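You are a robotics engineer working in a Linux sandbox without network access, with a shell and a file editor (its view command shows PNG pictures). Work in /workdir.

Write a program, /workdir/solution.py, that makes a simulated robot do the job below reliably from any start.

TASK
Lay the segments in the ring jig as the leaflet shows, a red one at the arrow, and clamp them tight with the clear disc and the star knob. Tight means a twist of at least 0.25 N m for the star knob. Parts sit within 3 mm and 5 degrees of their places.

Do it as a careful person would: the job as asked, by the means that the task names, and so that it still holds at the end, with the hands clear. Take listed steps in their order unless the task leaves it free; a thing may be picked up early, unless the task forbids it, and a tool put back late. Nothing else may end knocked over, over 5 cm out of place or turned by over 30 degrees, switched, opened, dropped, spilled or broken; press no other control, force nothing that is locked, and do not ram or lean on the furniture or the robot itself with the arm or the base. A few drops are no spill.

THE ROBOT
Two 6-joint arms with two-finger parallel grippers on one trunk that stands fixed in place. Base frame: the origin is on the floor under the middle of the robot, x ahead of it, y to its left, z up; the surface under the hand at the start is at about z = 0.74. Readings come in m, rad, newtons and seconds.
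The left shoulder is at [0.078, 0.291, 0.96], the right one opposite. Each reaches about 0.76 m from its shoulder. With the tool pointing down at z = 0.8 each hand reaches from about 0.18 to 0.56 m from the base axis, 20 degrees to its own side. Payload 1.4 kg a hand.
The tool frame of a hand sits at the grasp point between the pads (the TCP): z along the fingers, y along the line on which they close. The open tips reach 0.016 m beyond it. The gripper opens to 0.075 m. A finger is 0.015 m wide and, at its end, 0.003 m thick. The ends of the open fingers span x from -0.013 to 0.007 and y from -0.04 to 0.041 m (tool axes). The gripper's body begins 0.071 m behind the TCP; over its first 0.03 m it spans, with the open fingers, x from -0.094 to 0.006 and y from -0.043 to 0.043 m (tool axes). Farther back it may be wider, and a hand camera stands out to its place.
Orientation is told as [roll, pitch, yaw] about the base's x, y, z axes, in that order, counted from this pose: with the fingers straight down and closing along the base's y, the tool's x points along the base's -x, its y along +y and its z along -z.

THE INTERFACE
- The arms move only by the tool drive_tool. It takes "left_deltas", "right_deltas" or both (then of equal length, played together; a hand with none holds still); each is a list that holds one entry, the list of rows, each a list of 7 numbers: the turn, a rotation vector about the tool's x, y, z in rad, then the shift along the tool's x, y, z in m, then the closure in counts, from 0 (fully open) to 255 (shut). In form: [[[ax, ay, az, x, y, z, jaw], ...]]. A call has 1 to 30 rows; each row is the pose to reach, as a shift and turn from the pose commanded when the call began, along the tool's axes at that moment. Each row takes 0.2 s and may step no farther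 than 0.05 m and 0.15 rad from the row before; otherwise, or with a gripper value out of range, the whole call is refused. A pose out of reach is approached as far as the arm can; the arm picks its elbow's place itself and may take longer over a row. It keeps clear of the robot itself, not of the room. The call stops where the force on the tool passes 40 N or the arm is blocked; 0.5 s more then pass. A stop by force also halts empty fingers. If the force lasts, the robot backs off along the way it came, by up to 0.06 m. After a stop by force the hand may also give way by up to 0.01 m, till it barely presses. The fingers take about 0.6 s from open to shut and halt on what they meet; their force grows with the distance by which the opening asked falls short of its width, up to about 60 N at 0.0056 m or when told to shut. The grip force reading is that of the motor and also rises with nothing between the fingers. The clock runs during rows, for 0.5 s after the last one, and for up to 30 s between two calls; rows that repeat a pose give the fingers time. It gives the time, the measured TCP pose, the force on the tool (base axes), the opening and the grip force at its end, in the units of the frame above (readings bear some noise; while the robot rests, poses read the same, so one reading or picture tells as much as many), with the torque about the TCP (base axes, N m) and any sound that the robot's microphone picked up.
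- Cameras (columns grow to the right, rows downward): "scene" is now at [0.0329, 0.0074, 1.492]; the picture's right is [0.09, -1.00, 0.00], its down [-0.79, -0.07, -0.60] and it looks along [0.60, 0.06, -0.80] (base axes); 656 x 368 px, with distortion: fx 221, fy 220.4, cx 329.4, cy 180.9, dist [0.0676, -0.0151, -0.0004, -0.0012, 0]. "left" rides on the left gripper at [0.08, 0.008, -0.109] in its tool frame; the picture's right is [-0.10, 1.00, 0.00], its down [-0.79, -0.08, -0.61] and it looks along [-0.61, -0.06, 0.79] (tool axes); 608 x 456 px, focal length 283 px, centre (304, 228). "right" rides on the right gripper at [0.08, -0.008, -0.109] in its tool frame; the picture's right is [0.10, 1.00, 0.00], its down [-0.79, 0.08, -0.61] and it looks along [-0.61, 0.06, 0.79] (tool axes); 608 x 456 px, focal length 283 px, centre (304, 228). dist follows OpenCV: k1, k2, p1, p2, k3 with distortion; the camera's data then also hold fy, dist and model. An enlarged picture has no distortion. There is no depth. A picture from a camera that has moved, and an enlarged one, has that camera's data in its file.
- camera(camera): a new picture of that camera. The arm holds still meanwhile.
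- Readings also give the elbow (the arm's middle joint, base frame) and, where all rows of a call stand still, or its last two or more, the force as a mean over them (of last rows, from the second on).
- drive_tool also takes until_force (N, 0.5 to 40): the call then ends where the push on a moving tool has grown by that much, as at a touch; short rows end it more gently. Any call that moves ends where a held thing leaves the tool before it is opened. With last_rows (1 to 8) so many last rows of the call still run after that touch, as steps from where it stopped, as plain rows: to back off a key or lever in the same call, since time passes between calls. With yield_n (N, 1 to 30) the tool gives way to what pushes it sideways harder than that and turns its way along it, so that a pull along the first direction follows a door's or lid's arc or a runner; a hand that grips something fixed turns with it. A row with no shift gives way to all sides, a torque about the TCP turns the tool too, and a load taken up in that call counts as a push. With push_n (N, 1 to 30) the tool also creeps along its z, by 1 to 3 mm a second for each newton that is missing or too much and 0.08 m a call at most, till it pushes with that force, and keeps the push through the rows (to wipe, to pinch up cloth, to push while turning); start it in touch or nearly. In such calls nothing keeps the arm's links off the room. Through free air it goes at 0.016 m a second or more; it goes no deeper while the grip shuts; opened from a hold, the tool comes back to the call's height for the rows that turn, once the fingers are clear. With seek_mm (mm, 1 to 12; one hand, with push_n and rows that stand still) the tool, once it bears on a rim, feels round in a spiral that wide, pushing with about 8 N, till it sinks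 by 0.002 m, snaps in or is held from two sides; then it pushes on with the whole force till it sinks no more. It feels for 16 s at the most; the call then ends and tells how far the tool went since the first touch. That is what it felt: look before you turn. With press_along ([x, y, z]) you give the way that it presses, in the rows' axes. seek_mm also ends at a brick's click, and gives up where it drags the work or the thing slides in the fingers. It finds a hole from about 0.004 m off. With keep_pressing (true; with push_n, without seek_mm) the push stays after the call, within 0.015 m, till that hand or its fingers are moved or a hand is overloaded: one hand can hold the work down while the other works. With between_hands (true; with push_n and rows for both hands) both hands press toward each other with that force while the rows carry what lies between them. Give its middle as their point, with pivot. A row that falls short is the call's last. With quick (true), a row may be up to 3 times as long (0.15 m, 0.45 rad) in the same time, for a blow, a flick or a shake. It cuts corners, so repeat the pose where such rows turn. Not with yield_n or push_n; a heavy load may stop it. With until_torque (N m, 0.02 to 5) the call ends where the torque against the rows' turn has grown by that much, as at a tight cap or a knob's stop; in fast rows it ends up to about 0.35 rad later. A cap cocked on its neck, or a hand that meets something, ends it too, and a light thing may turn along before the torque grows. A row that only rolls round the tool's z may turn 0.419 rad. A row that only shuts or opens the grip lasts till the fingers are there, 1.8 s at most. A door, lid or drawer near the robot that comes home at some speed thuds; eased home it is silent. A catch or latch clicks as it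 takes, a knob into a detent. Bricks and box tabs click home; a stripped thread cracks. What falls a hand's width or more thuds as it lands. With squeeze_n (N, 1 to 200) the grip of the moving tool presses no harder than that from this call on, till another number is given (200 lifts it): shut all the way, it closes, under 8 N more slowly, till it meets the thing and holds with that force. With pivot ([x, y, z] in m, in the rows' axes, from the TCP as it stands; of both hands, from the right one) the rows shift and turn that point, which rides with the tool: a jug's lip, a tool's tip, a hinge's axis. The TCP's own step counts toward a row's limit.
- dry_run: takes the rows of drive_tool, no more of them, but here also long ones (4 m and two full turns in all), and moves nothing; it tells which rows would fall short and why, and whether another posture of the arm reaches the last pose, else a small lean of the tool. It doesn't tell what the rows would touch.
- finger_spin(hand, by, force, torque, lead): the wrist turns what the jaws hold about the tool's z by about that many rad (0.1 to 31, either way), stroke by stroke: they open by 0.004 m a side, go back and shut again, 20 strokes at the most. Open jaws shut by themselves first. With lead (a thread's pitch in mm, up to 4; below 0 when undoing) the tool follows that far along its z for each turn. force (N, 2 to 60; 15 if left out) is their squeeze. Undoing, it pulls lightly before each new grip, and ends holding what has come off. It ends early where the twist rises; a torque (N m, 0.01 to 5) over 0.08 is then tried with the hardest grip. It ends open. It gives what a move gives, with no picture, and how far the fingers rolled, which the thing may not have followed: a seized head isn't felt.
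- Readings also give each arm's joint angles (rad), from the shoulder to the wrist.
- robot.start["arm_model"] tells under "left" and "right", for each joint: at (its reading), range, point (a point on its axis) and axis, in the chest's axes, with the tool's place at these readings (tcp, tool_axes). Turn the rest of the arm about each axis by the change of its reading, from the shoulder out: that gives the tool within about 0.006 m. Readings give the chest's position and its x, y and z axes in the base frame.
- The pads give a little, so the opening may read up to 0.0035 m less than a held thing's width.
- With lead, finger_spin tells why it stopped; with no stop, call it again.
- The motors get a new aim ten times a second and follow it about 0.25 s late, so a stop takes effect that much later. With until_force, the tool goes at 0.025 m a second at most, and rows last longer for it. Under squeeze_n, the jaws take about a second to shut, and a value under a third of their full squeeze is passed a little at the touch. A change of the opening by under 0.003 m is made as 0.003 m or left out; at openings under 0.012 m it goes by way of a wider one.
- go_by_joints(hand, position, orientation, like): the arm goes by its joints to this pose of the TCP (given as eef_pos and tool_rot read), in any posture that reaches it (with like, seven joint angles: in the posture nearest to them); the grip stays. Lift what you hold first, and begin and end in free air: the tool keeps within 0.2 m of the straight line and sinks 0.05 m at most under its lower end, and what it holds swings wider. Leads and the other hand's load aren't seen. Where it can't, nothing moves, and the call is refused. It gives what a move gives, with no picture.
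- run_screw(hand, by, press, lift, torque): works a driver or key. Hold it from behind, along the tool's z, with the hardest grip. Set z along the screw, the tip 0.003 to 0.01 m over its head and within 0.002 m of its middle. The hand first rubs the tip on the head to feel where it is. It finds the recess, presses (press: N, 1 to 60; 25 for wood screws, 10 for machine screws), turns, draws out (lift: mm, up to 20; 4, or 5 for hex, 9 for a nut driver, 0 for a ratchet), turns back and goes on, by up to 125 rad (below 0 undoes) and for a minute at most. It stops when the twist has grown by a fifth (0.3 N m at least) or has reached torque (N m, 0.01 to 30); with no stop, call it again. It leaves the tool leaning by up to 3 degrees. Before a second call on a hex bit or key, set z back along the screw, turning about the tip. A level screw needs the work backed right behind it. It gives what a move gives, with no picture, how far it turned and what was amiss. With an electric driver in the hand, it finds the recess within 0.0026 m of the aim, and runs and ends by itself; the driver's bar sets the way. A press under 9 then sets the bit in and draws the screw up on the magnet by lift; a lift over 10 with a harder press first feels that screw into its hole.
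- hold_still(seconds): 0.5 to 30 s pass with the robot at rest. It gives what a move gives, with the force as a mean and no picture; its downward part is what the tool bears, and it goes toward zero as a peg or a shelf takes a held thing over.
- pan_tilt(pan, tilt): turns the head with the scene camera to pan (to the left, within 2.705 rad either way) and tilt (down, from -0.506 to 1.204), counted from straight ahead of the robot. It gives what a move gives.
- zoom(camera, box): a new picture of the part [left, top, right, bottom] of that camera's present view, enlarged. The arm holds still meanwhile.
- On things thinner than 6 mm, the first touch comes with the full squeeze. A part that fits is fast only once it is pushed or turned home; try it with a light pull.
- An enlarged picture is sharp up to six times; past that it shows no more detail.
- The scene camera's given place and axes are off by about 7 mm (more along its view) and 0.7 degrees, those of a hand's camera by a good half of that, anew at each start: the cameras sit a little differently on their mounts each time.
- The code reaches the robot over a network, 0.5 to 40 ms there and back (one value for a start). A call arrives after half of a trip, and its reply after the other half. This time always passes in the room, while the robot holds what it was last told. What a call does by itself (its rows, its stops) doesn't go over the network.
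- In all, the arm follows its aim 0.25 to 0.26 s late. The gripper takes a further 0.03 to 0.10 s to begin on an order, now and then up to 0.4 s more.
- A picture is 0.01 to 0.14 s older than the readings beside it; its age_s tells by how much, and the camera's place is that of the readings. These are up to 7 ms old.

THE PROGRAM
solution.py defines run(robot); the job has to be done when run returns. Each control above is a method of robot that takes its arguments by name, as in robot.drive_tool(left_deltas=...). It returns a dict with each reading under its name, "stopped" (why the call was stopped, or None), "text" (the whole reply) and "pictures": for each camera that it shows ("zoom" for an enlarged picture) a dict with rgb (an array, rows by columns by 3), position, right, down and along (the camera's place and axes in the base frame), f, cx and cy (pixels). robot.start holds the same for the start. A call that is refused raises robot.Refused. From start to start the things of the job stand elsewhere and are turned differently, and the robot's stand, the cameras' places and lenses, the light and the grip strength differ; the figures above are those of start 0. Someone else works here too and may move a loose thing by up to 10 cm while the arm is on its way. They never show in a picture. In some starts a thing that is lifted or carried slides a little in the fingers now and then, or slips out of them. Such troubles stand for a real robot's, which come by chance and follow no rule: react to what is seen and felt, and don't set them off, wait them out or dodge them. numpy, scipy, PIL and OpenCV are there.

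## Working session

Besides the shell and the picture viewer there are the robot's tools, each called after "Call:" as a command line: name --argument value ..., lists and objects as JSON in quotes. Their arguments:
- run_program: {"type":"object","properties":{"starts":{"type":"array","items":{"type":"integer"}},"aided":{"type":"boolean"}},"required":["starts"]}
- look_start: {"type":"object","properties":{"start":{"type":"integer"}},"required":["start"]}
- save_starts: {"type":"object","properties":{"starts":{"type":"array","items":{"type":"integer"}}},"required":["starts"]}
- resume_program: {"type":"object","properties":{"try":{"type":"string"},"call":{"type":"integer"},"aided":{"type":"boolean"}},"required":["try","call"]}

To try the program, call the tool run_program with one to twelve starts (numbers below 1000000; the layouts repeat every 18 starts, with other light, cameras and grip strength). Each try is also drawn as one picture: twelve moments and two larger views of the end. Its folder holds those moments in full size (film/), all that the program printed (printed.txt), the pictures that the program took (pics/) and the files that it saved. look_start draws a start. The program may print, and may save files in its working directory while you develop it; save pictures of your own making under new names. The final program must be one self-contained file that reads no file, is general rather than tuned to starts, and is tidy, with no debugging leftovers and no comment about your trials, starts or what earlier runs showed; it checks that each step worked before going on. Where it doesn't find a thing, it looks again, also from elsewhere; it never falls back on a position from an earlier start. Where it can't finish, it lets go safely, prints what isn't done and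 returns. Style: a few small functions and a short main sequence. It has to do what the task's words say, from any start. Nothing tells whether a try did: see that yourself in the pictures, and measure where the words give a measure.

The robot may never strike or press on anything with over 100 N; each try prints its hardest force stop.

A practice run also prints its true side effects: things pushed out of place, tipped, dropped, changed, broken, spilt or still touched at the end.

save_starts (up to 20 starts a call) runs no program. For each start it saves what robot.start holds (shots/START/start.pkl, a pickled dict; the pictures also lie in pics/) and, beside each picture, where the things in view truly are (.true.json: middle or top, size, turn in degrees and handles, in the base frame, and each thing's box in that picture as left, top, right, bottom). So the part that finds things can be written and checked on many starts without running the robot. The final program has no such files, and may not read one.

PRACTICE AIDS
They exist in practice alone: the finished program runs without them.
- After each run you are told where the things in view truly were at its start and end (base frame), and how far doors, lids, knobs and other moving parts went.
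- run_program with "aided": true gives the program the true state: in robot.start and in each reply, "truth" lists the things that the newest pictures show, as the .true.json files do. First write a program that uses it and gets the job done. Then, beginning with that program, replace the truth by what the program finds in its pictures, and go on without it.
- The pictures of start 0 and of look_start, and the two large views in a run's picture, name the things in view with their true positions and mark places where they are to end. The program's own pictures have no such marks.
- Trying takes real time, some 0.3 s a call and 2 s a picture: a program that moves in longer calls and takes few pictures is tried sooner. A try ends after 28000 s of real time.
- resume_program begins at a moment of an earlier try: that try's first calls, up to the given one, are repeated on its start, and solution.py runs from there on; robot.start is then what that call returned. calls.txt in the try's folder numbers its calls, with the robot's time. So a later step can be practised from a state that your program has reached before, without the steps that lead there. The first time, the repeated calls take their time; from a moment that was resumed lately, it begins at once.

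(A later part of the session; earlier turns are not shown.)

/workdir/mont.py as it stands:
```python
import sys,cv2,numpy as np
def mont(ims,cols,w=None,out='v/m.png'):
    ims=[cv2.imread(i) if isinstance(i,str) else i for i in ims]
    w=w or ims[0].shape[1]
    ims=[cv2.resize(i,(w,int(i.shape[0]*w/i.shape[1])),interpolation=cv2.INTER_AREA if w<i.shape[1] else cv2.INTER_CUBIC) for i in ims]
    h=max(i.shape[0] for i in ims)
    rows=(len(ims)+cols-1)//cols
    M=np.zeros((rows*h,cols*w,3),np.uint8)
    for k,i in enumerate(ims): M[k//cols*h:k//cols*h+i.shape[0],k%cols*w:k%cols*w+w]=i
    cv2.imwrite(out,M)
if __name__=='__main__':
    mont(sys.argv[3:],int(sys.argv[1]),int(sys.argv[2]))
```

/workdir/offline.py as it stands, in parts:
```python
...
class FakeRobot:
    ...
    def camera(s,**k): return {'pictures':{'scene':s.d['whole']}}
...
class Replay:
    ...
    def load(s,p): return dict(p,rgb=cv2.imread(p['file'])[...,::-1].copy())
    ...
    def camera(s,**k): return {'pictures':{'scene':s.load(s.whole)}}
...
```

View /workdir/v/m.png

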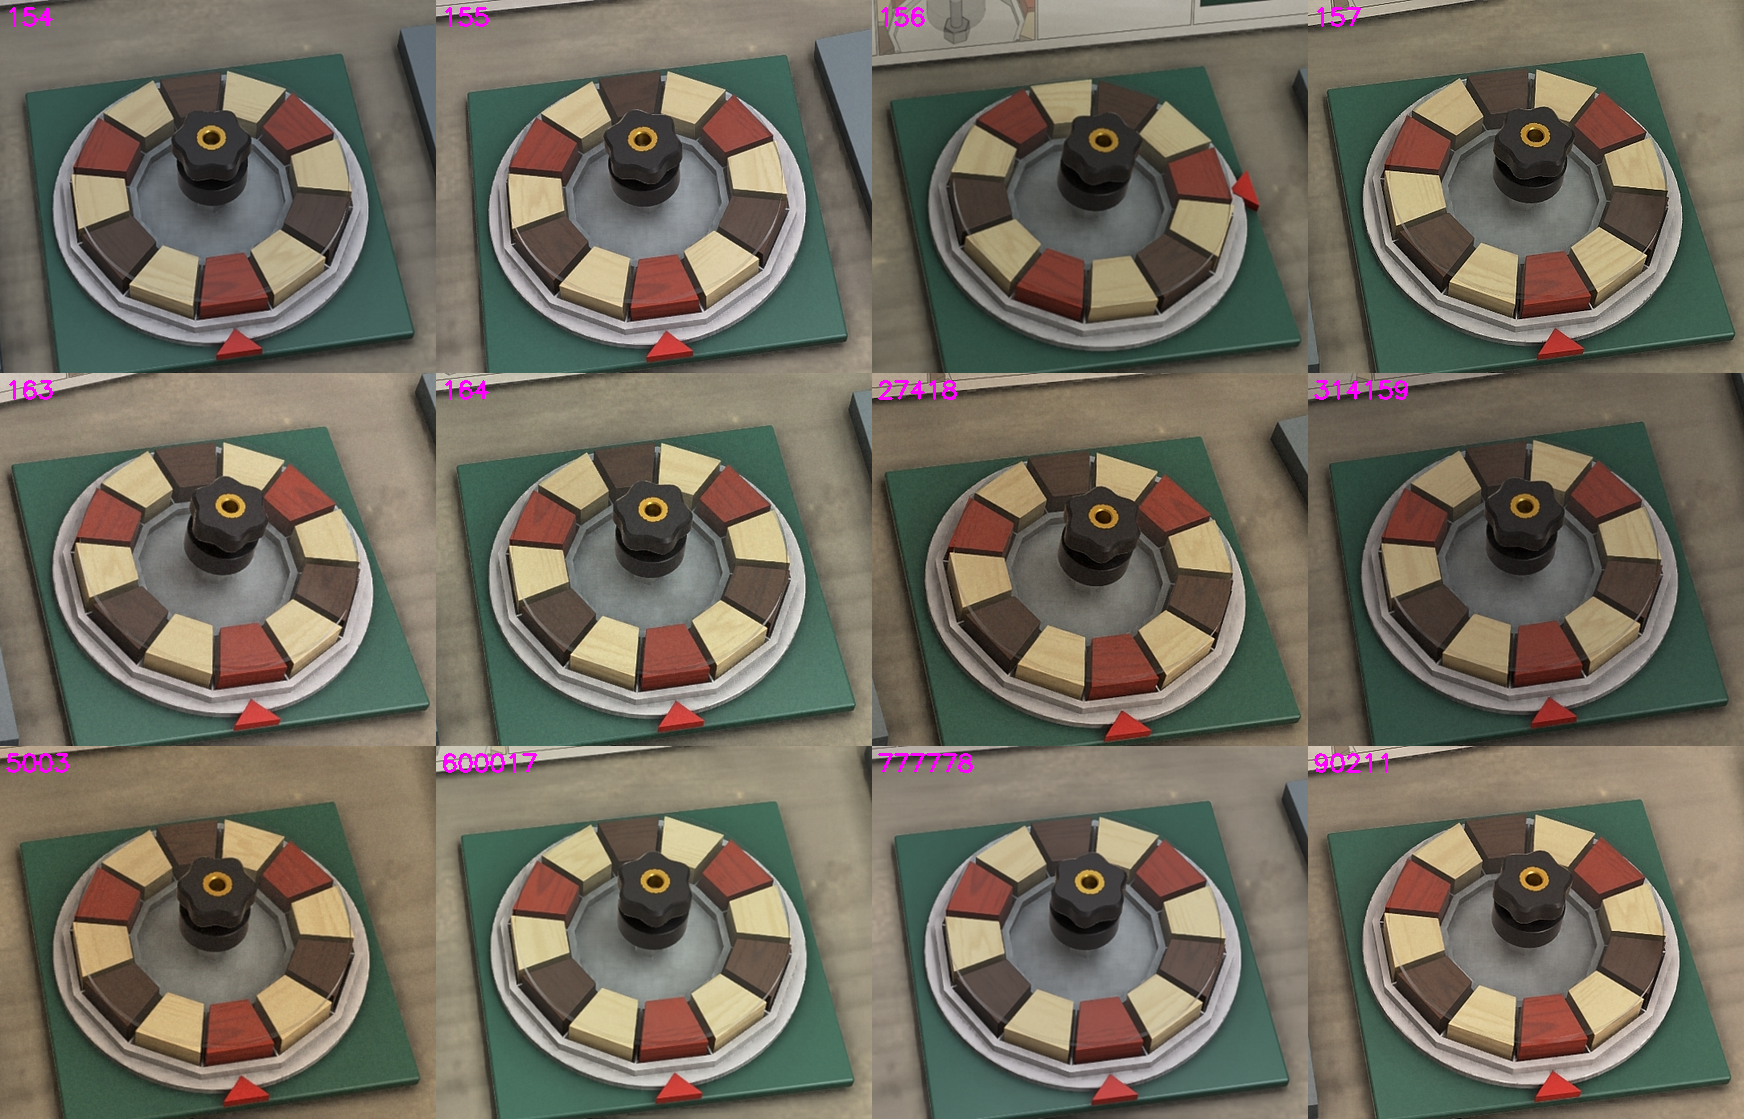

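```bash
cd /workdir; d=runs/057_start164; python3 mont.py 2 800 $d/pics/510_zoom.png $d/pics/516_zoom.png $d/pics/523_zoom.png $d/pics/526_zoom.png $d/pics/536_zoom.png $d/pics/538_zoom.png; for n in 510 516 526; do python3 -c "
import json;p=json.load(open('$d/pics/${n}_zoom.json'));print($n,[round(x,3) for x in p['position']],[round(x,2) for x in p['along']],{k:v for k,v in p.items() if k in('t','age_s')})"; done; cat src/d_arm.py | sed -n 1,186p
```

```text
510 [0.5, 0.338, 0.933] [0.33, -0.65, -0.68] {'age_s': 0.04}
516 [0.499, 0.342, 0.908] [0.32, -0.65, -0.69] {'age_s': 0.041}
526 [0.149, 0.307, 1.138] [0.93, -0.05, -0.35] {'age_s': 0.024}


# ---------------------------------------------------------------- the arms

OPEN = 0.075
FRICTION = np.array([0.004, 0.016, 0.013, 0.011, 0.008, 0.009])  # how far each joint trails its aim, rad
SWING_PLAY = 0.003  # the first joint's link trails its motor by this much
STALL = 0.04  # a blocked tool that is this near to its aim may go on
REST = {'left': np.array([0, -0.45, 1.55, 1.5, 0, 0]), 'right': np.array([-1.0, -0.45, 1.55, 1.5, 0, 0])}
LOG = []  # DEV


class Trouble(Exception):
    """A step that didn't work out; the job looks again and goes on."""


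class Arm:
    """One arm. Its poses are true ones: the readings, corrected by what its camera has seen of the jig."""

    def __init__(self, robot, side):
        self.robot, self.side, self.swing, self.held = robot, side, 0.0, None
        self.link = Linkage(robot.start['arm_model'][side], robot.start['chest position'])
        self.low, self.high = self.link.low + 0.02, self.link.high - 0.02
        self.note(robot.start)
        self.aim, self.aim_known, self.opening, self.lag = self.motors, False, OPEN, np.array([-FRICTION, FRICTION])
        self.picture = robot.start['pictures'][side]
        self.base, self.offsets = np.eye(4), np.zeros(6)
        self.other_hand = self.link.pose(REST['left' if side == 'right' else 'right'])[:2, 3] - 2 * self.link.foot[1] * Y[:2]
        self.mount = self.told_mount = inv(self.link.pose(self.motors)) @ camera_pose(self.picture)

    def note(self, reply):
        """Takes in the readings of a reply, and raises Trouble after a stop or a slip."""
        rot = Rotation.from_euler('xyz', reply[self.side + '_tool_rot']).as_matrix() @ DOWN
        self.motors = self.link.angles(frame(rot, reply[self.side + '_eef_pos']))
        self.swing = np.clip(self.swing, self.motors[0] - SWING_PLAY, self.motors[0] + SWING_PLAY)
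        self.angles, self.width = np.r_[self.swing, self.motors[1:]], reply[self.side + '_grip_width']
        self.twist = reply[self.side + '_wrist_torque'][2]
        hitch = reply.get('stopped') or next((key for key in reply if 'out of reach' in key), None)
        if hitch:
            short = norm((self.link.pose(self.aim) - self.link.pose(self.motors))[:3, 3])
            hitch = None if 'was blocked;' in hitch and short < STALL else hitch
            self.aim, self.aim_known = self.motors, self.aim_known and not hitch
        if self.held and (self.width < 0.012 or 'left the tool' in str(hitch)):
            self.held, hitch = None, 'the part slipped out of its fingers'
        if hitch:
            raise Trouble(f'the {self.side} arm stopped: {hitch}')

    @property
    def pose(self):
        return self.pose_at(self.angles)

    def pose_at(self, angles):
        return self.base @ self.link.pose(angles + self.offsets)

    def angles_for(self, pose):
        return self.link.angles(inv(self.base) @ pose, 0.2 + max(self.offsets[2], 0)) - self.offsets

    def leeway(self, pose):
        """How far the arm stays from its joints' ends, from straight or folded, from the stand and from the other hand.
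        It counts in rad; below 0 is out of reach."""
        angles, wrist = self.angles_for(pose), pose[..., :2, :3] @ self.link.wrist + pose[..., :2, 3]
        ends = np.minimum(angles - self.link.low, self.link.high - angles).min(-1) - 0.06
        elbow = np.minimum(angles[..., 2] + min(self.offsets[2], 0) - 0.3, 2.2 - angles[..., 2])
        room = np.minimum(6 * (wrist[..., 0] - STAND - 0.08), 4 * (norm(wrist - self.other_hand, axis=-1) - 0.21))
        return np.min([ends, elbow, room, 1.15 - abs(angles[..., 0])], 0)

    def drive(self, path, **options):
        """Plays a list of joint aims as rows. Each call begins with the last row of the one before."""
        for first in range(0, max(len(path) - 1, 1), 29):
            part = np.array(path[first:first + 30])
            steps = inv(self.link.pose(self.aim)) @ self.link.pose(part)
            jaw = np.full(len(part), round(255 * (1 - np.clip(self.opening / OPEN, 0, 1))))
            rows = np.c_[rotvec(steps[:, :3, :3]), steps[:, :3, 3], jaw].tolist()
            reply = self.robot.drive_tool(**{self.side + '_deltas': [rows]}, **options)
            self.aim = part[-1]
            self.note(reply)

    def rows_to(self, start, end, pace):
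        poses = self.link.pose(np.linspace(start, end, 21))
        shift = norm(np.diff(poses[:, :3, 3], axis=0), axis=1).max()
        spin = norm(rotvec(np.swapaxes(poses[:-1, :3, :3], 1, 2) @ poses[1:, :3, :3]), axis=1).max()
        return list(np.linspace(start, end, int(20 * max(shift / pace, spin / 0.14)) + 2)[1:])

    def go(self, waypoints, pace=0.04, free=True):
        """Goes through these joint angles at pace metres a row, aiming ahead by what friction will take off.
        How much that is, each joint learns from where it comes to rest in free air."""
        path, passed, ahead, run = [self.aim], self.angles, self.aim - self.angles, np.zeros(6)
        for angles in waypoints:
            step = angles - passed
            moving = np.minimum(abs(step) / 0.003, 1)
            ahead = ahead + moving * (np.where(step > 0, self.lag[1], self.lag[0]) - ahead)
            path += self.rows_to(path[-1], np.clip(angles + ahead, self.low, self.high), pace)
            passed, run = angles, np.where((moving == 1) & (step * run < 0), step, run + step)
        self.drive(path[1:])
        if abs(run[0]) > 2 * SWING_PLAY:
            self.angles[0] = self.swing = self.motors[0] - np.copysign(SWING_PLAY, run[0])
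        learning = 0.4 * (free and self.aim_known) * np.array([run < -0.008, run > 0.008])
        self.lag += learning * np.clip(path[-1] - self.angles - self.lag, -0.01, 0.01)

    def line(self, pose, pace=0.015, free=True):
        """Goes straight to that pose."""
        start, shares = self.pose, np.linspace(0, 1, 5)[1:, None]
        path = frame(turn(shares * rotvec(pose[:3, :3] @ start[:3, :3].T)) @ start[:3, :3],
                     start[:3, 3] + shares * (pose - start)[:3, 3])
        self.go(self.angles_for(path if norm((pose - start)[:3, 3]) > 0.03 else path[-1:]), pace, free)
        LOG.append(('line', self.side, start, pose, self.pose, self.angles_for(pose), self.angles, self.aim))  # DEV

    def settle(self, pose, tolerance, back=0.015, tries=4):
        """Comes down on that pose with all joints sliding, over again till it rests near enough to it."""
        goal, above = self.angles_for(np.array([pose, backed(pose, back)]))
        run_up = above - np.where(abs(goal - above) < 0.015, np.copysign(0.012, goal - above), 0)
        for _ in range(tries):
            start = self.pose  # DEV
            self.go([run_up, above, goal], 0.006)
            LOG.append(('settle', self.side, start, pose, self.pose, goal, self.angles, self.aim))  # DEV
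            if norm((self.pose - pose)[:3, 3] * [1, 1, 0.5]) < tolerance:
                return

    def lifted(self, angles, level):
        """These joint angles with the arm raised at the shoulder till the tool is at that level."""
        raised = np.clip(angles + np.outer(np.arange(0, 1, 0.01), [0, -1, 0, 1, 0, 0]), self.low, self.high)
        return raised[abs(self.pose_at(raised)[:, 2, 3] - level).argmin()]

    def travel(self, pose, heights):
        """Goes up, across clear of everything, and down to that pose."""
        goal = self.angles_for(pose)
        for level in (0.87, 0.9, 0.94, 0.98):
            ends = [self.lifted(self.angles, level), self.lifted(goal, level)]
            across = self.pose_at(np.linspace(*ends, 40))
            lowest = apply(across, gripper_points(OPEN))[..., 2].min()
            if lowest > TABLE + STUD_TOP + 0.035 and heights.clearance(across, OPEN).min() > 0:
                break
        else:
            ends.insert(1, np.r_[(ends[0][0] + goal[0]) / 2, REST[self.side][1:]])
        self.go(ends)
        self.go([goal], 0.025)

    def grip(self, opening, squeeze=200):
        self.opening = opening
        self.drive([self.aim], squeeze_n=squeeze)

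    def park(self):
        """Goes to the rest pose, which also tells again where the arm's aim is."""
        self.go([REST[self.side]])
        pose = self.link.pose(REST[self.side])
        angles = Rotation.from_matrix(pose[:3, :3] @ DOWN).as_euler('xyz')
        self.note(self.robot.go_by_joints(hand=self.side, position=pose[:3, 3].tolist(), orientation=angles.tolist()))
        self.aim, self.aim_known = REST[self.side], True

    def look(self, point=None, span=None):
        """A view of the hand's camera, whole or span metres wide round a point."""
        self.note(self.robot.hold_still(seconds=0.5))
        camera = self.pose @ self.mount
        if point is None:
            return View(self.robot.camera(camera=self.side)['pictures'][self.side], camera)
        box = View(self.picture, camera).box(point, span)
        return View(self.robot.zoom(camera=self.side, box=box)['pictures']['zoom'], camera)

    def masked(self, view):
        """Marks the gripper as hidden in a view of its camera."""
        for side, level in itertools.product((-1, 1), range(len(FINGER) - 1)):
            view.hide(apply(self.pose, finger_corners(self.width, side)[level:level + 2].reshape(-1, 3)))
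        view.hide(apply(self.pose, combinations((-0.094, 0.007), (-0.06, 0.06), (-0.055, -0.12)).T))
        return view

    def calibrate(self, sightings, tips=None):
        """Fits the arm's base, joint offsets and camera mount to camera poses seen and to the open fingertips."""
        angles, cameras = map(np.array, zip(*sightings))
        scale = np.r_[0.003, 0.003, 0.012, 0.01, 0.01, 0.003, [0.015] * 3, [0.07] * 3, [0.006] * 3, [0.004] * 3]
        usual = np.array([0.38, self.link.foot[1], TABLE + 0.08])  # here the tool lies near to where it is read
        posture = self.link.angles(frame(DOWN, usual))

        def adopt(x):
            self.offsets, self.mount = x[6:12], self.told_mount @ nudge(x[12:])
            self.base = frame(pos=usual) @ nudge(x[:6]) @ frame(pos=-self.link.pose(posture + self.offsets)[:3, 3])

        def misses(x):
            adopt(x)
            tools = inv(cameras @ inv(self.mount)) @ self.pose_at(angles)
            parts = [x / scale, rotvec(tools[:, :3, :3]) / 0.004, tools[:, :3, 3] / 0.0007]
            if tips is not None:
                local = apply(inv(self.mount), np.array([[0.007, -0.0387, 0.0135], [0.007, 0.0387, 0.0135]]))
                parts.append((local[:, :2] / local[:, 2:] - tips) / 0.001)
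            return np.concatenate([part.ravel() for part in parts])

        adopt(least_squares(misses, np.zeros(18), x_scale=scale, loss='soft_l1', f_scale=2).x)
```

View /workdir/v/m.png

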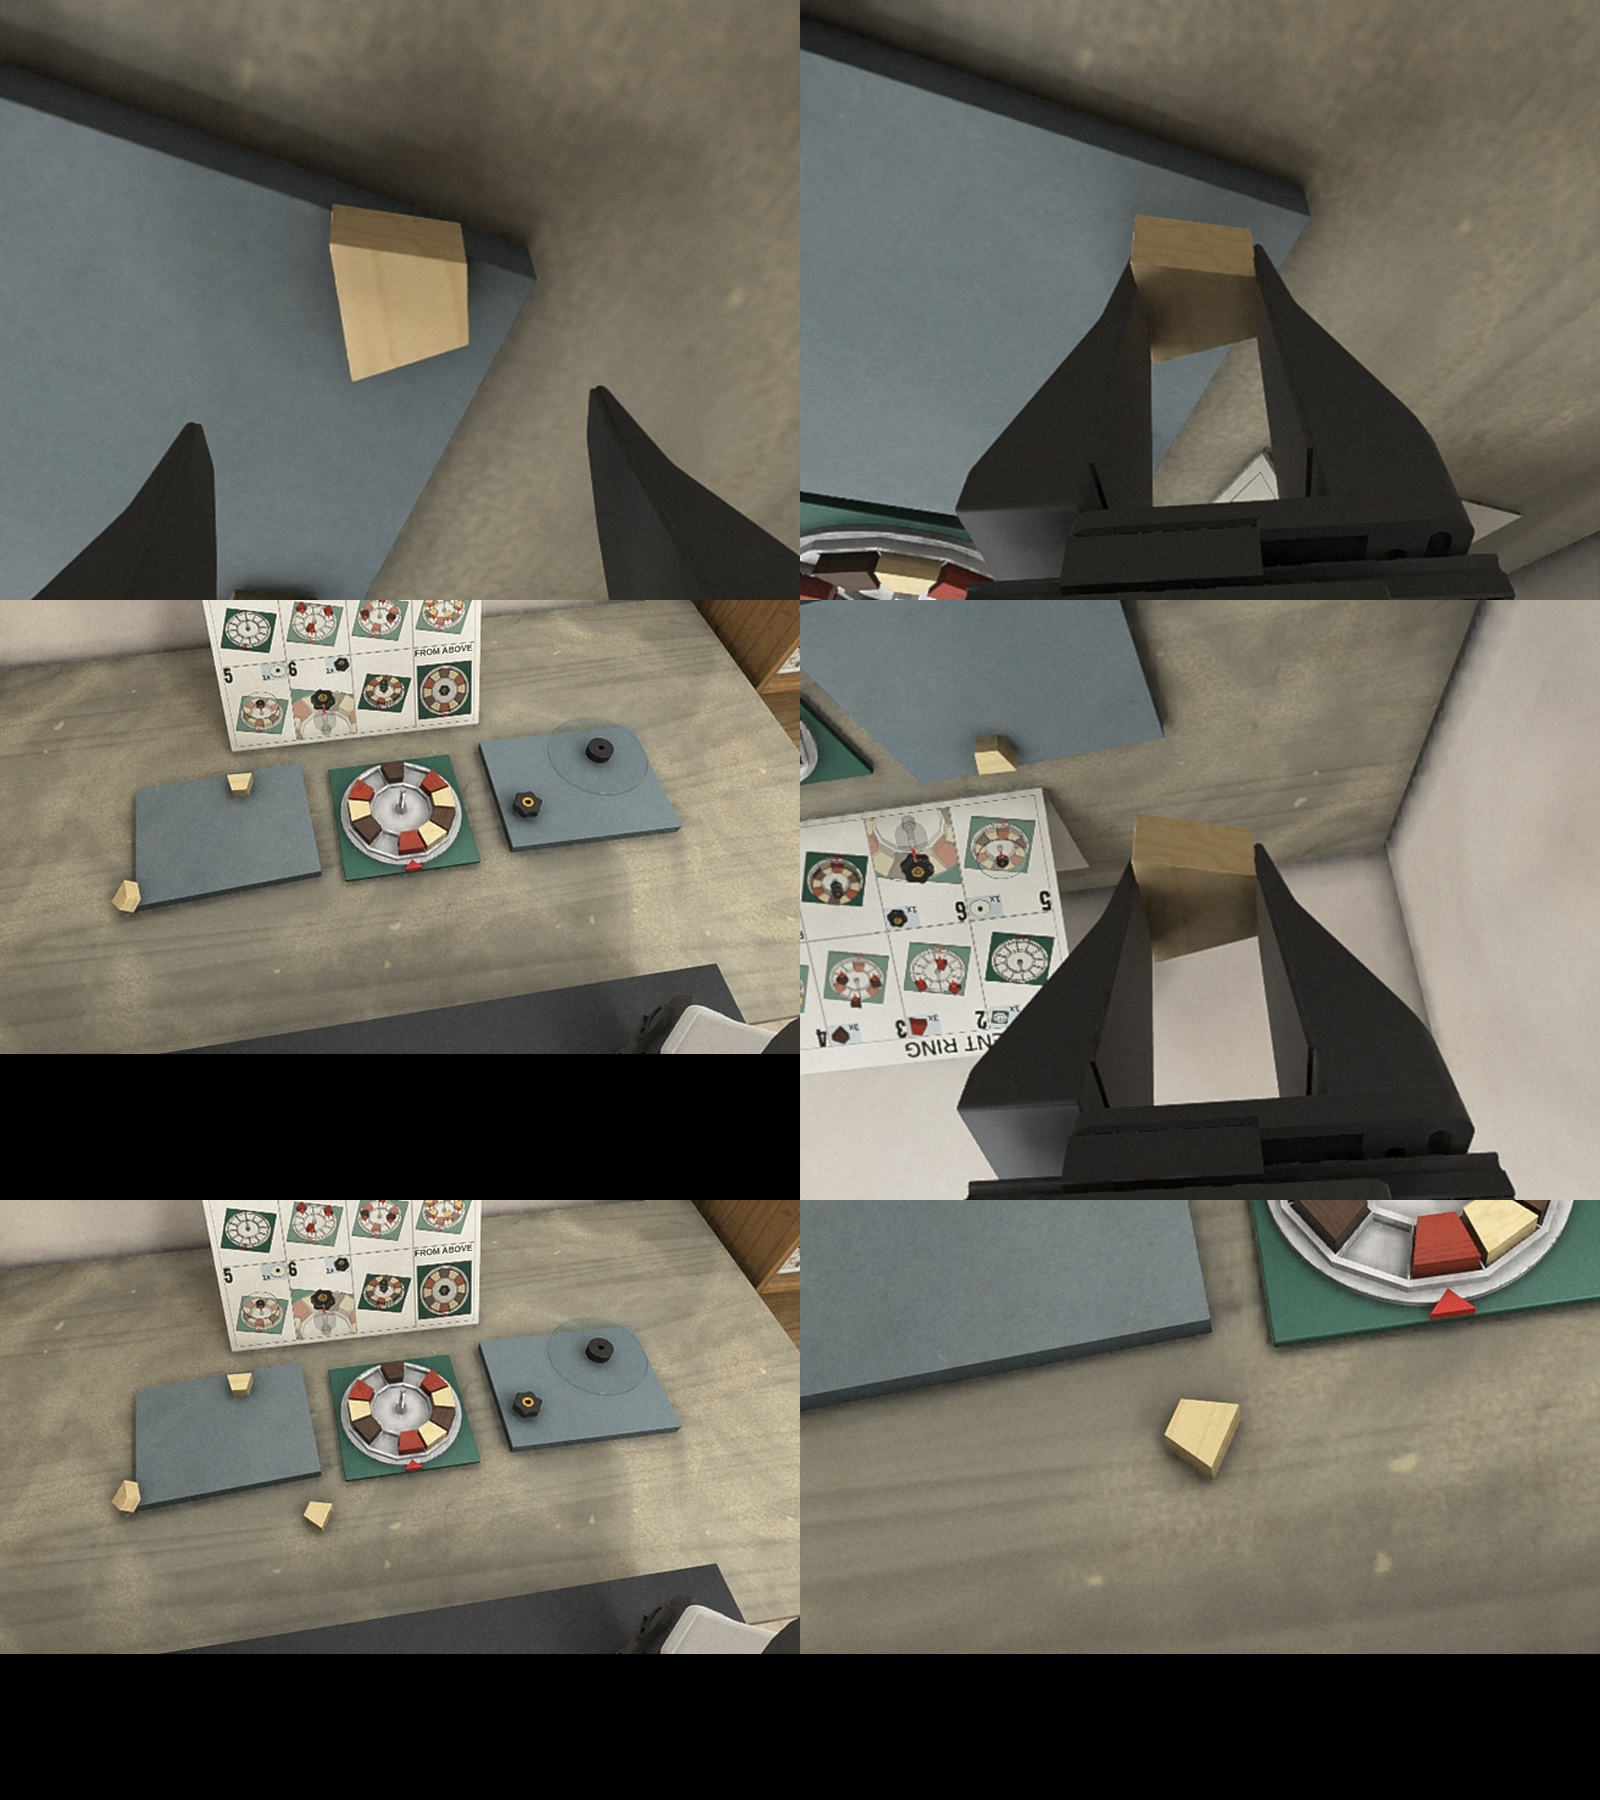

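```bash
cd /workdir; python3 - <<'E'
L=[l.split() for l in open('runs/057_start164/calls.txt')]
names=[l[-1] for l in L]
for i in range(len(L)-5):
    if names[i:i+5]==['go_by_joints','zoom','zoom','hold_still','zoom']: print([' '.join(l) for l in L[i-10:i+5]])
E
grep -n "^WALL\|WALL =\|WALL," src/*.py | head -3
```

```text
['463 708.1 s drive_tool', '464 709.0 s drive_tool', '465 710.6 s drive_tool', '466 711.6 s hold_still', '467 711.6 s zoom', '468 714.7 s drive_tool', '469 716.0 s drive_tool', '470 717.7 s drive_tool', '471 719.2 s drive_tool', '472 721.7 s drive_tool', '473 722.4 s go_by_joints', '474 722.5 s zoom', '475 722.6 s zoom', '476 724.1 s hold_still', '477 724.1 s zoom']
src/b_shapes.py:6:STAND, WALL = 0.17, 0.63  # how far the robot's stand juts out, and how far it is safe to go left of the jig
src/f_table.py:292:        self.fixed.add(prism(combinations((0, 1), (self.jig[1, 3] + WALL, 1)).T, 2.0))
```

```bash
cd /workdir; cat > solution.py <<'E'
def run(robot):
    print(robot.start['text'][:1500])
    robot.camera(camera='scene')
    robot.camera(camera='left')
E
```

```text
(no output)
```

Call:
resume_program --try "057_start164" --call 469

```text
start 164: the program ran to its end; ended at 716 s after 2 calls; force stops 0; side effects: sr maple11 is still touched; picture: runs/058_start164/film.png
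truly, at the start (base frame, m): ring jig middle [0.48, -0.14, 0.775], turned -90.0 degrees; red wood segment middle [0.497, 0.105, 0.768], turned 80.0 degrees; pale wood segment middle [0.393, 0.261, 0.763], turned -49.0 degrees; dark wood segment middle [0.565, 0.17, 0.768], turned -125.0 degrees; pale wood segment middle [0.334, -0.015, 0.75], turned 156.0 degrees; red wood segment middle [0.422, 0.155, 0.768], turned -90.0 degrees; pale wood segment middle [0.557, 0.099, 0.768], turned -93.0 degrees; dark wood segment middle [0.494, 0.327, 0.75], turned -20.0 degrees; pale wood segment middle [0.471, 0.045, 0.768], turned -34.0 degrees; red wood segment middle [0.56, 0.035, 0.768], turned -80.0 degrees; pale wood segment middle [0.473, 0.165, 0.768], turned -111.0 degrees; dark wood segment middle [0.346, 0.075, 0.75], turned 90.0 degrees; pale wood segment middle [0.549, 0.251, 0.768], turned 119.0 degrees; press disc middle [0.532, -0.472, 0.769], turned 91.0 degrees; star knob middle [0.45, -0.325, 0.769], turned -91.0 degrees; segment board middle [0.489, 0.127, 0.749], turned -87.0 degrees
truly, at the end (base frame, m): ring jig middle [0.48, -0.14, 0.775], turned -90.0 degrees; red wood segment middle [0.417, -0.14, 0.766], turned 90.0 degrees; dark wood segment middle [0.448, -0.085, 0.766], turned 30.0 degrees; pale wood segment middle [0.48, -0.204, 0.766], turned 180.0 degrees; red wood segment middle [0.512, -0.085, 0.766], turned -31.0 degrees; pale wood segment middle [0.557, 0.099, 0.768], turned -93.0 degrees; dark wood segment middle [0.543, -0.141, 0.766], turned 90.0 degrees; pale wood segment middle [0.426, -0.172, 0.766], turned 120.0 degrees; red wood segment middle [0.511, -0.195, 0.766], turned -150.0 degrees; pale wood segment middle [0.48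, -0.077, 0.766], turned 0.0 degrees; dark wood segment middle [0.448, -0.195, 0.766], turned -30.0 degrees; pale wood segment middle [0.335, 0.007, 0.78], turned 150.0 degrees; press disc middle [0.532, -0.472, 0.769], turned 91.0 degrees; star knob middle [0.45, -0.325, 0.769], turned -91.0 degrees; segment board middle [0.489, 0.127, 0.749], turned -87.0 degrees; segment ring leaflet middle [0.739, -0.098, 0.873], turned -91.0 degrees
t: 716.0
left_eef_pos: [0.3264, 0.0031, 0.7935]
left_tool_rot: [-0.039, -0.171, -0.46]
left_ft_force: [-0.1, 0.0, 1.1]
left_wrist_torque: [-0.02, 0.03, 0.0]
left_grip_width: 0.0291
left_gripper_force: 51.6
left_joint angles: [0.812, 0.661, 0.0, 1.695, 0.613, 1.593, 0.346]
left_elbow: [0.1849, 0.1682, 1.1684]
right_eef_pos: [0.1768, -0.4812, 1.0846]
right_tool_rot: [0.0, -0.548, -0.996]
right_ft_force: [0.6, 0.2, -0.1]
right_wrist_torque: [0.0, -0.03, 0.01]
right_grip_width: 0.0381
right_gripper_force: 0.1
right_joint angles: [-0.998, -0.456, 0.0, 1.791, 1.258, 1.569, -0.002]
right_elbow: [0.0079, -0.2189, 1.1969]
left joints allow a turn about the tool's z of: [2.443, -1.745]
chest position: [0.0001, 0.0, 0.96]
chest axes: [[1.0, 0.0, 0.0], [0.0, 1.0, 0.0], [0.0, 0.0, 1.0]]
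head pan, tilt: [-0.15, 0.998]
```

```bash
cd /workdir; cp final_055.py solution.py; ls runs | tail -2; ls runs/$(ls runs | tail -1)/pics | tail
```

```text
057_start90211
058_start164
521_scene.json
521_scene.png
522_left.json
522_left.png
```

```bash
cd /workdir; cat > solution.py <<'E'
def run(robot):
    print(robot.start['text'][:900])
    robot.camera(camera='scene')
    robot.camera(camera='left')
E
```

```text
(no output)
```

Call:
resume_program --try "057_start164" --call 470

```text
start 164: the program ran to its end; ended at 718 s after 2 calls; force stops 1, the hardest at 40 N; side effects: sr maple11 is still touched; picture: runs/059_start164/film.png
truly, at the start (base frame, m): ring jig middle [0.48, -0.14, 0.775], turned -90.0 degrees; red wood segment middle [0.497, 0.105, 0.768], turned 80.0 degrees; pale wood segment middle [0.393, 0.261, 0.763], turned -49.0 degrees; dark wood segment middle [0.565, 0.17, 0.768], turned -125.0 degrees; pale wood segment middle [0.334, -0.015, 0.75], turned 156.0 degrees; red wood segment middle [0.422, 0.155, 0.768], turned -90.0 degrees; pale wood segment middle [0.557, 0.099, 0.768], turned -93.0 degrees; dark wood segment middle [0.494, 0.327, 0.75], turned -20.0 degrees; pale wood segment middle [0.471, 0.045, 0.768], turned -34.0 degrees; red wood segment middle [0.56, 0.035, 0.768], turned -80.0 degrees; pale wood segment middle [0.473, 0.165, 0.768], turned -111.0 degrees; dark wood segment middle [0.346, 0.075, 0.75], turned 90.0 degrees; pale wood segment middle [0.549, 0.251, 0.768], turned 119.0 degrees; press disc middle [0.532, -0.472, 0.769], turned 91.0 degrees; star knob middle [0.45, -0.325, 0.769], turned -91.0 degrees; segment board middle [0.489, 0.127, 0.749], turned -87.0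 degrees
truly, at the end (base frame, m): ring jig middle [0.48, -0.14, 0.775], turned -90.0 degrees; red wood segment middle [0.417, -0.14, 0.766], turned 90.0 degrees; dark wood segment middle [0.448, -0.085, 0.766], turned 30.0 degrees; pale wood segment middle [0.48, -0.204, 0.766], turned 180.0 degrees; pale wood segment middle [0.557, 0.099, 0.768], turned -93.0 degrees; dark wood segment middle [0.543, -0.141, 0.766], turned 90.0 degrees; pale wood segment middle [0.426, -0.172, 0.766], turned 120.0 degrees; red wood segment middle [0.511, -0.195, 0.766], turned -150.0 degrees; dark wood segment middle [0.448, -0.195, 0.766], turned -30.0 degrees; pale wood segment middle [0.333, 0.006, 0.75], turned 150.0 degrees; press disc middle [0.532, -0.472, 0.769], turned 91.0 degrees; star knob middle [0.45, -0.325, 0.769], turned -91.0 degrees; segment board middle [0.489, 0.127, 0.749], turned -87.0 degrees; segment ring leaflet middle [0.739, -0.098, 0.873], turned -91.0 degrees; press board middle [0.488, -0.421, 0.753], turned -91.0 degrees
t: 717.7
left_eef_pos: [0.323, 0.0004, 0.7642]
left_tool_rot: [-0.035, -0.164, -0.473]
left_ft_force: [0.1, 0.0, 0.4]
left_wrist_torque: [-0.03, 0.0, -0.01]
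left_grip_width: 0.0291
left_gripper_force: 51.6
left_joint angles: [0.824, 0.728, 0.0, 1.712, 0.534, 1.593, 0.346]
left_elbow: [0.1929, 0.1562, 1.1574]
right_eef_pos: [0.1769, -0.4811, 1.0847]
right_tool_rot: [0.004, -0.548, -0.996]
right_ft_force: [0.7, 0.0, 0.0]
right_wrist_torque: [0.0, -0.03, 0.0]
right_grip_width: 0.0381
right_gripper_force: 0.1
right_joint angles: [-1.0, -0.456, 0.0, 1.791, 1.258, 1.567, -0.002]
right_elbow: [0.0079, -0.2189, 1.1969]
left joints allow a turn about the tool's z of: [2.443, -1.745]
chest position: [0.0001, 0.0, 0.96]
chest axes: [[1.0, 0.0, 0.0], [0.0, 1.0, 0.0], [0.0, 0.0, 1.0]]
head pan, tilt: [-0.15, 0.998]
stops so far: 1, the hardest at 40 N
stopped in row 5 (left hand): the force on the to
```

```bash
cd /workdir; cp final_055.py solution.py; d=runs/$(ls runs | tail -1); python3 mont.py 2 800 runs/058_start164/pics/522_left.png $d/pics/*_left.png | tail -1; ls $d/pics
```

```text
523_scene.json
523_scene.png
524_left.json
524_left.png
```

```bash
cd /workdir; cmp solution.py runs/057_start164/solution.py && cmp solution.py runs/056_start140/solution.py && echo "identical to the tested file"; grep -n -i -E "\bdev\b|dev_|truth|open\(|pickle|imwrite|imread|start [0-9]|trial|LOG\b" solution.py; grep -n "print(" solution.py; head -22 solution.py; cat runs/05[567]_start*/printed.txt | cut -c1-75 | sed 's/the \(left\|right\) arm/the arm/' | sort | uniq -c
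```

```text
identical to the tested file
277:        self.light, self.tone = cv2.transform(smooth, CHANNELS), cv2.transform(np.log(smooth), CHANNELS)
975:    costs = extra - 0.6 * np.log(share + 0.01) + 30 * abs(shift + 0.002)
1406:            print('Trying again:', trouble)
1409:    print(f'Not done: {undone(table)}.' if undone(table) else 'Done: the ring is laid and clamped.')
"""Lays the wood segments in the ring jig and clamps them with the clear disc and the star knob.

The scene camera finds the jig and the parts, and each arm first learns from the jig where its hand truly is.
From then on the job goes in steps: survey the table, take the part that is due, and lay it by the hand's camera
or else set it down for a better grasp. Each survey checks the step before it. Last, the knob is screwed tight.
Poses are 4 x 4 matrices in the base frame; most helpers also take whole stacks of them."""
import collections
import contextlib
import copy
import itertools

import cv2
import numpy as np
from scipy.ndimage import binary_closing, binary_fill_holes, binary_opening
from scipy.optimize import least_squares
from scipy.spatial import ConvexHull
from scipy.spatial.transform import Rotation

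# ---------------------------------------------------------------- poses

X, Y, Z = np.eye(3)
DOWN = np.diag([-1.0, 1.0, -1.0])  # tool axes with the fingers straight down
     25 Done: the ring is laid and clamped.
      1 Trying again: the arm stopped: stopped in row 5 (left hand): the force
      5 Trying again: the arm stopped: the part slipped out of its fingers
      5 Trying again: the fingers did not close on the part
      3 Trying again: the part is not where it was
```

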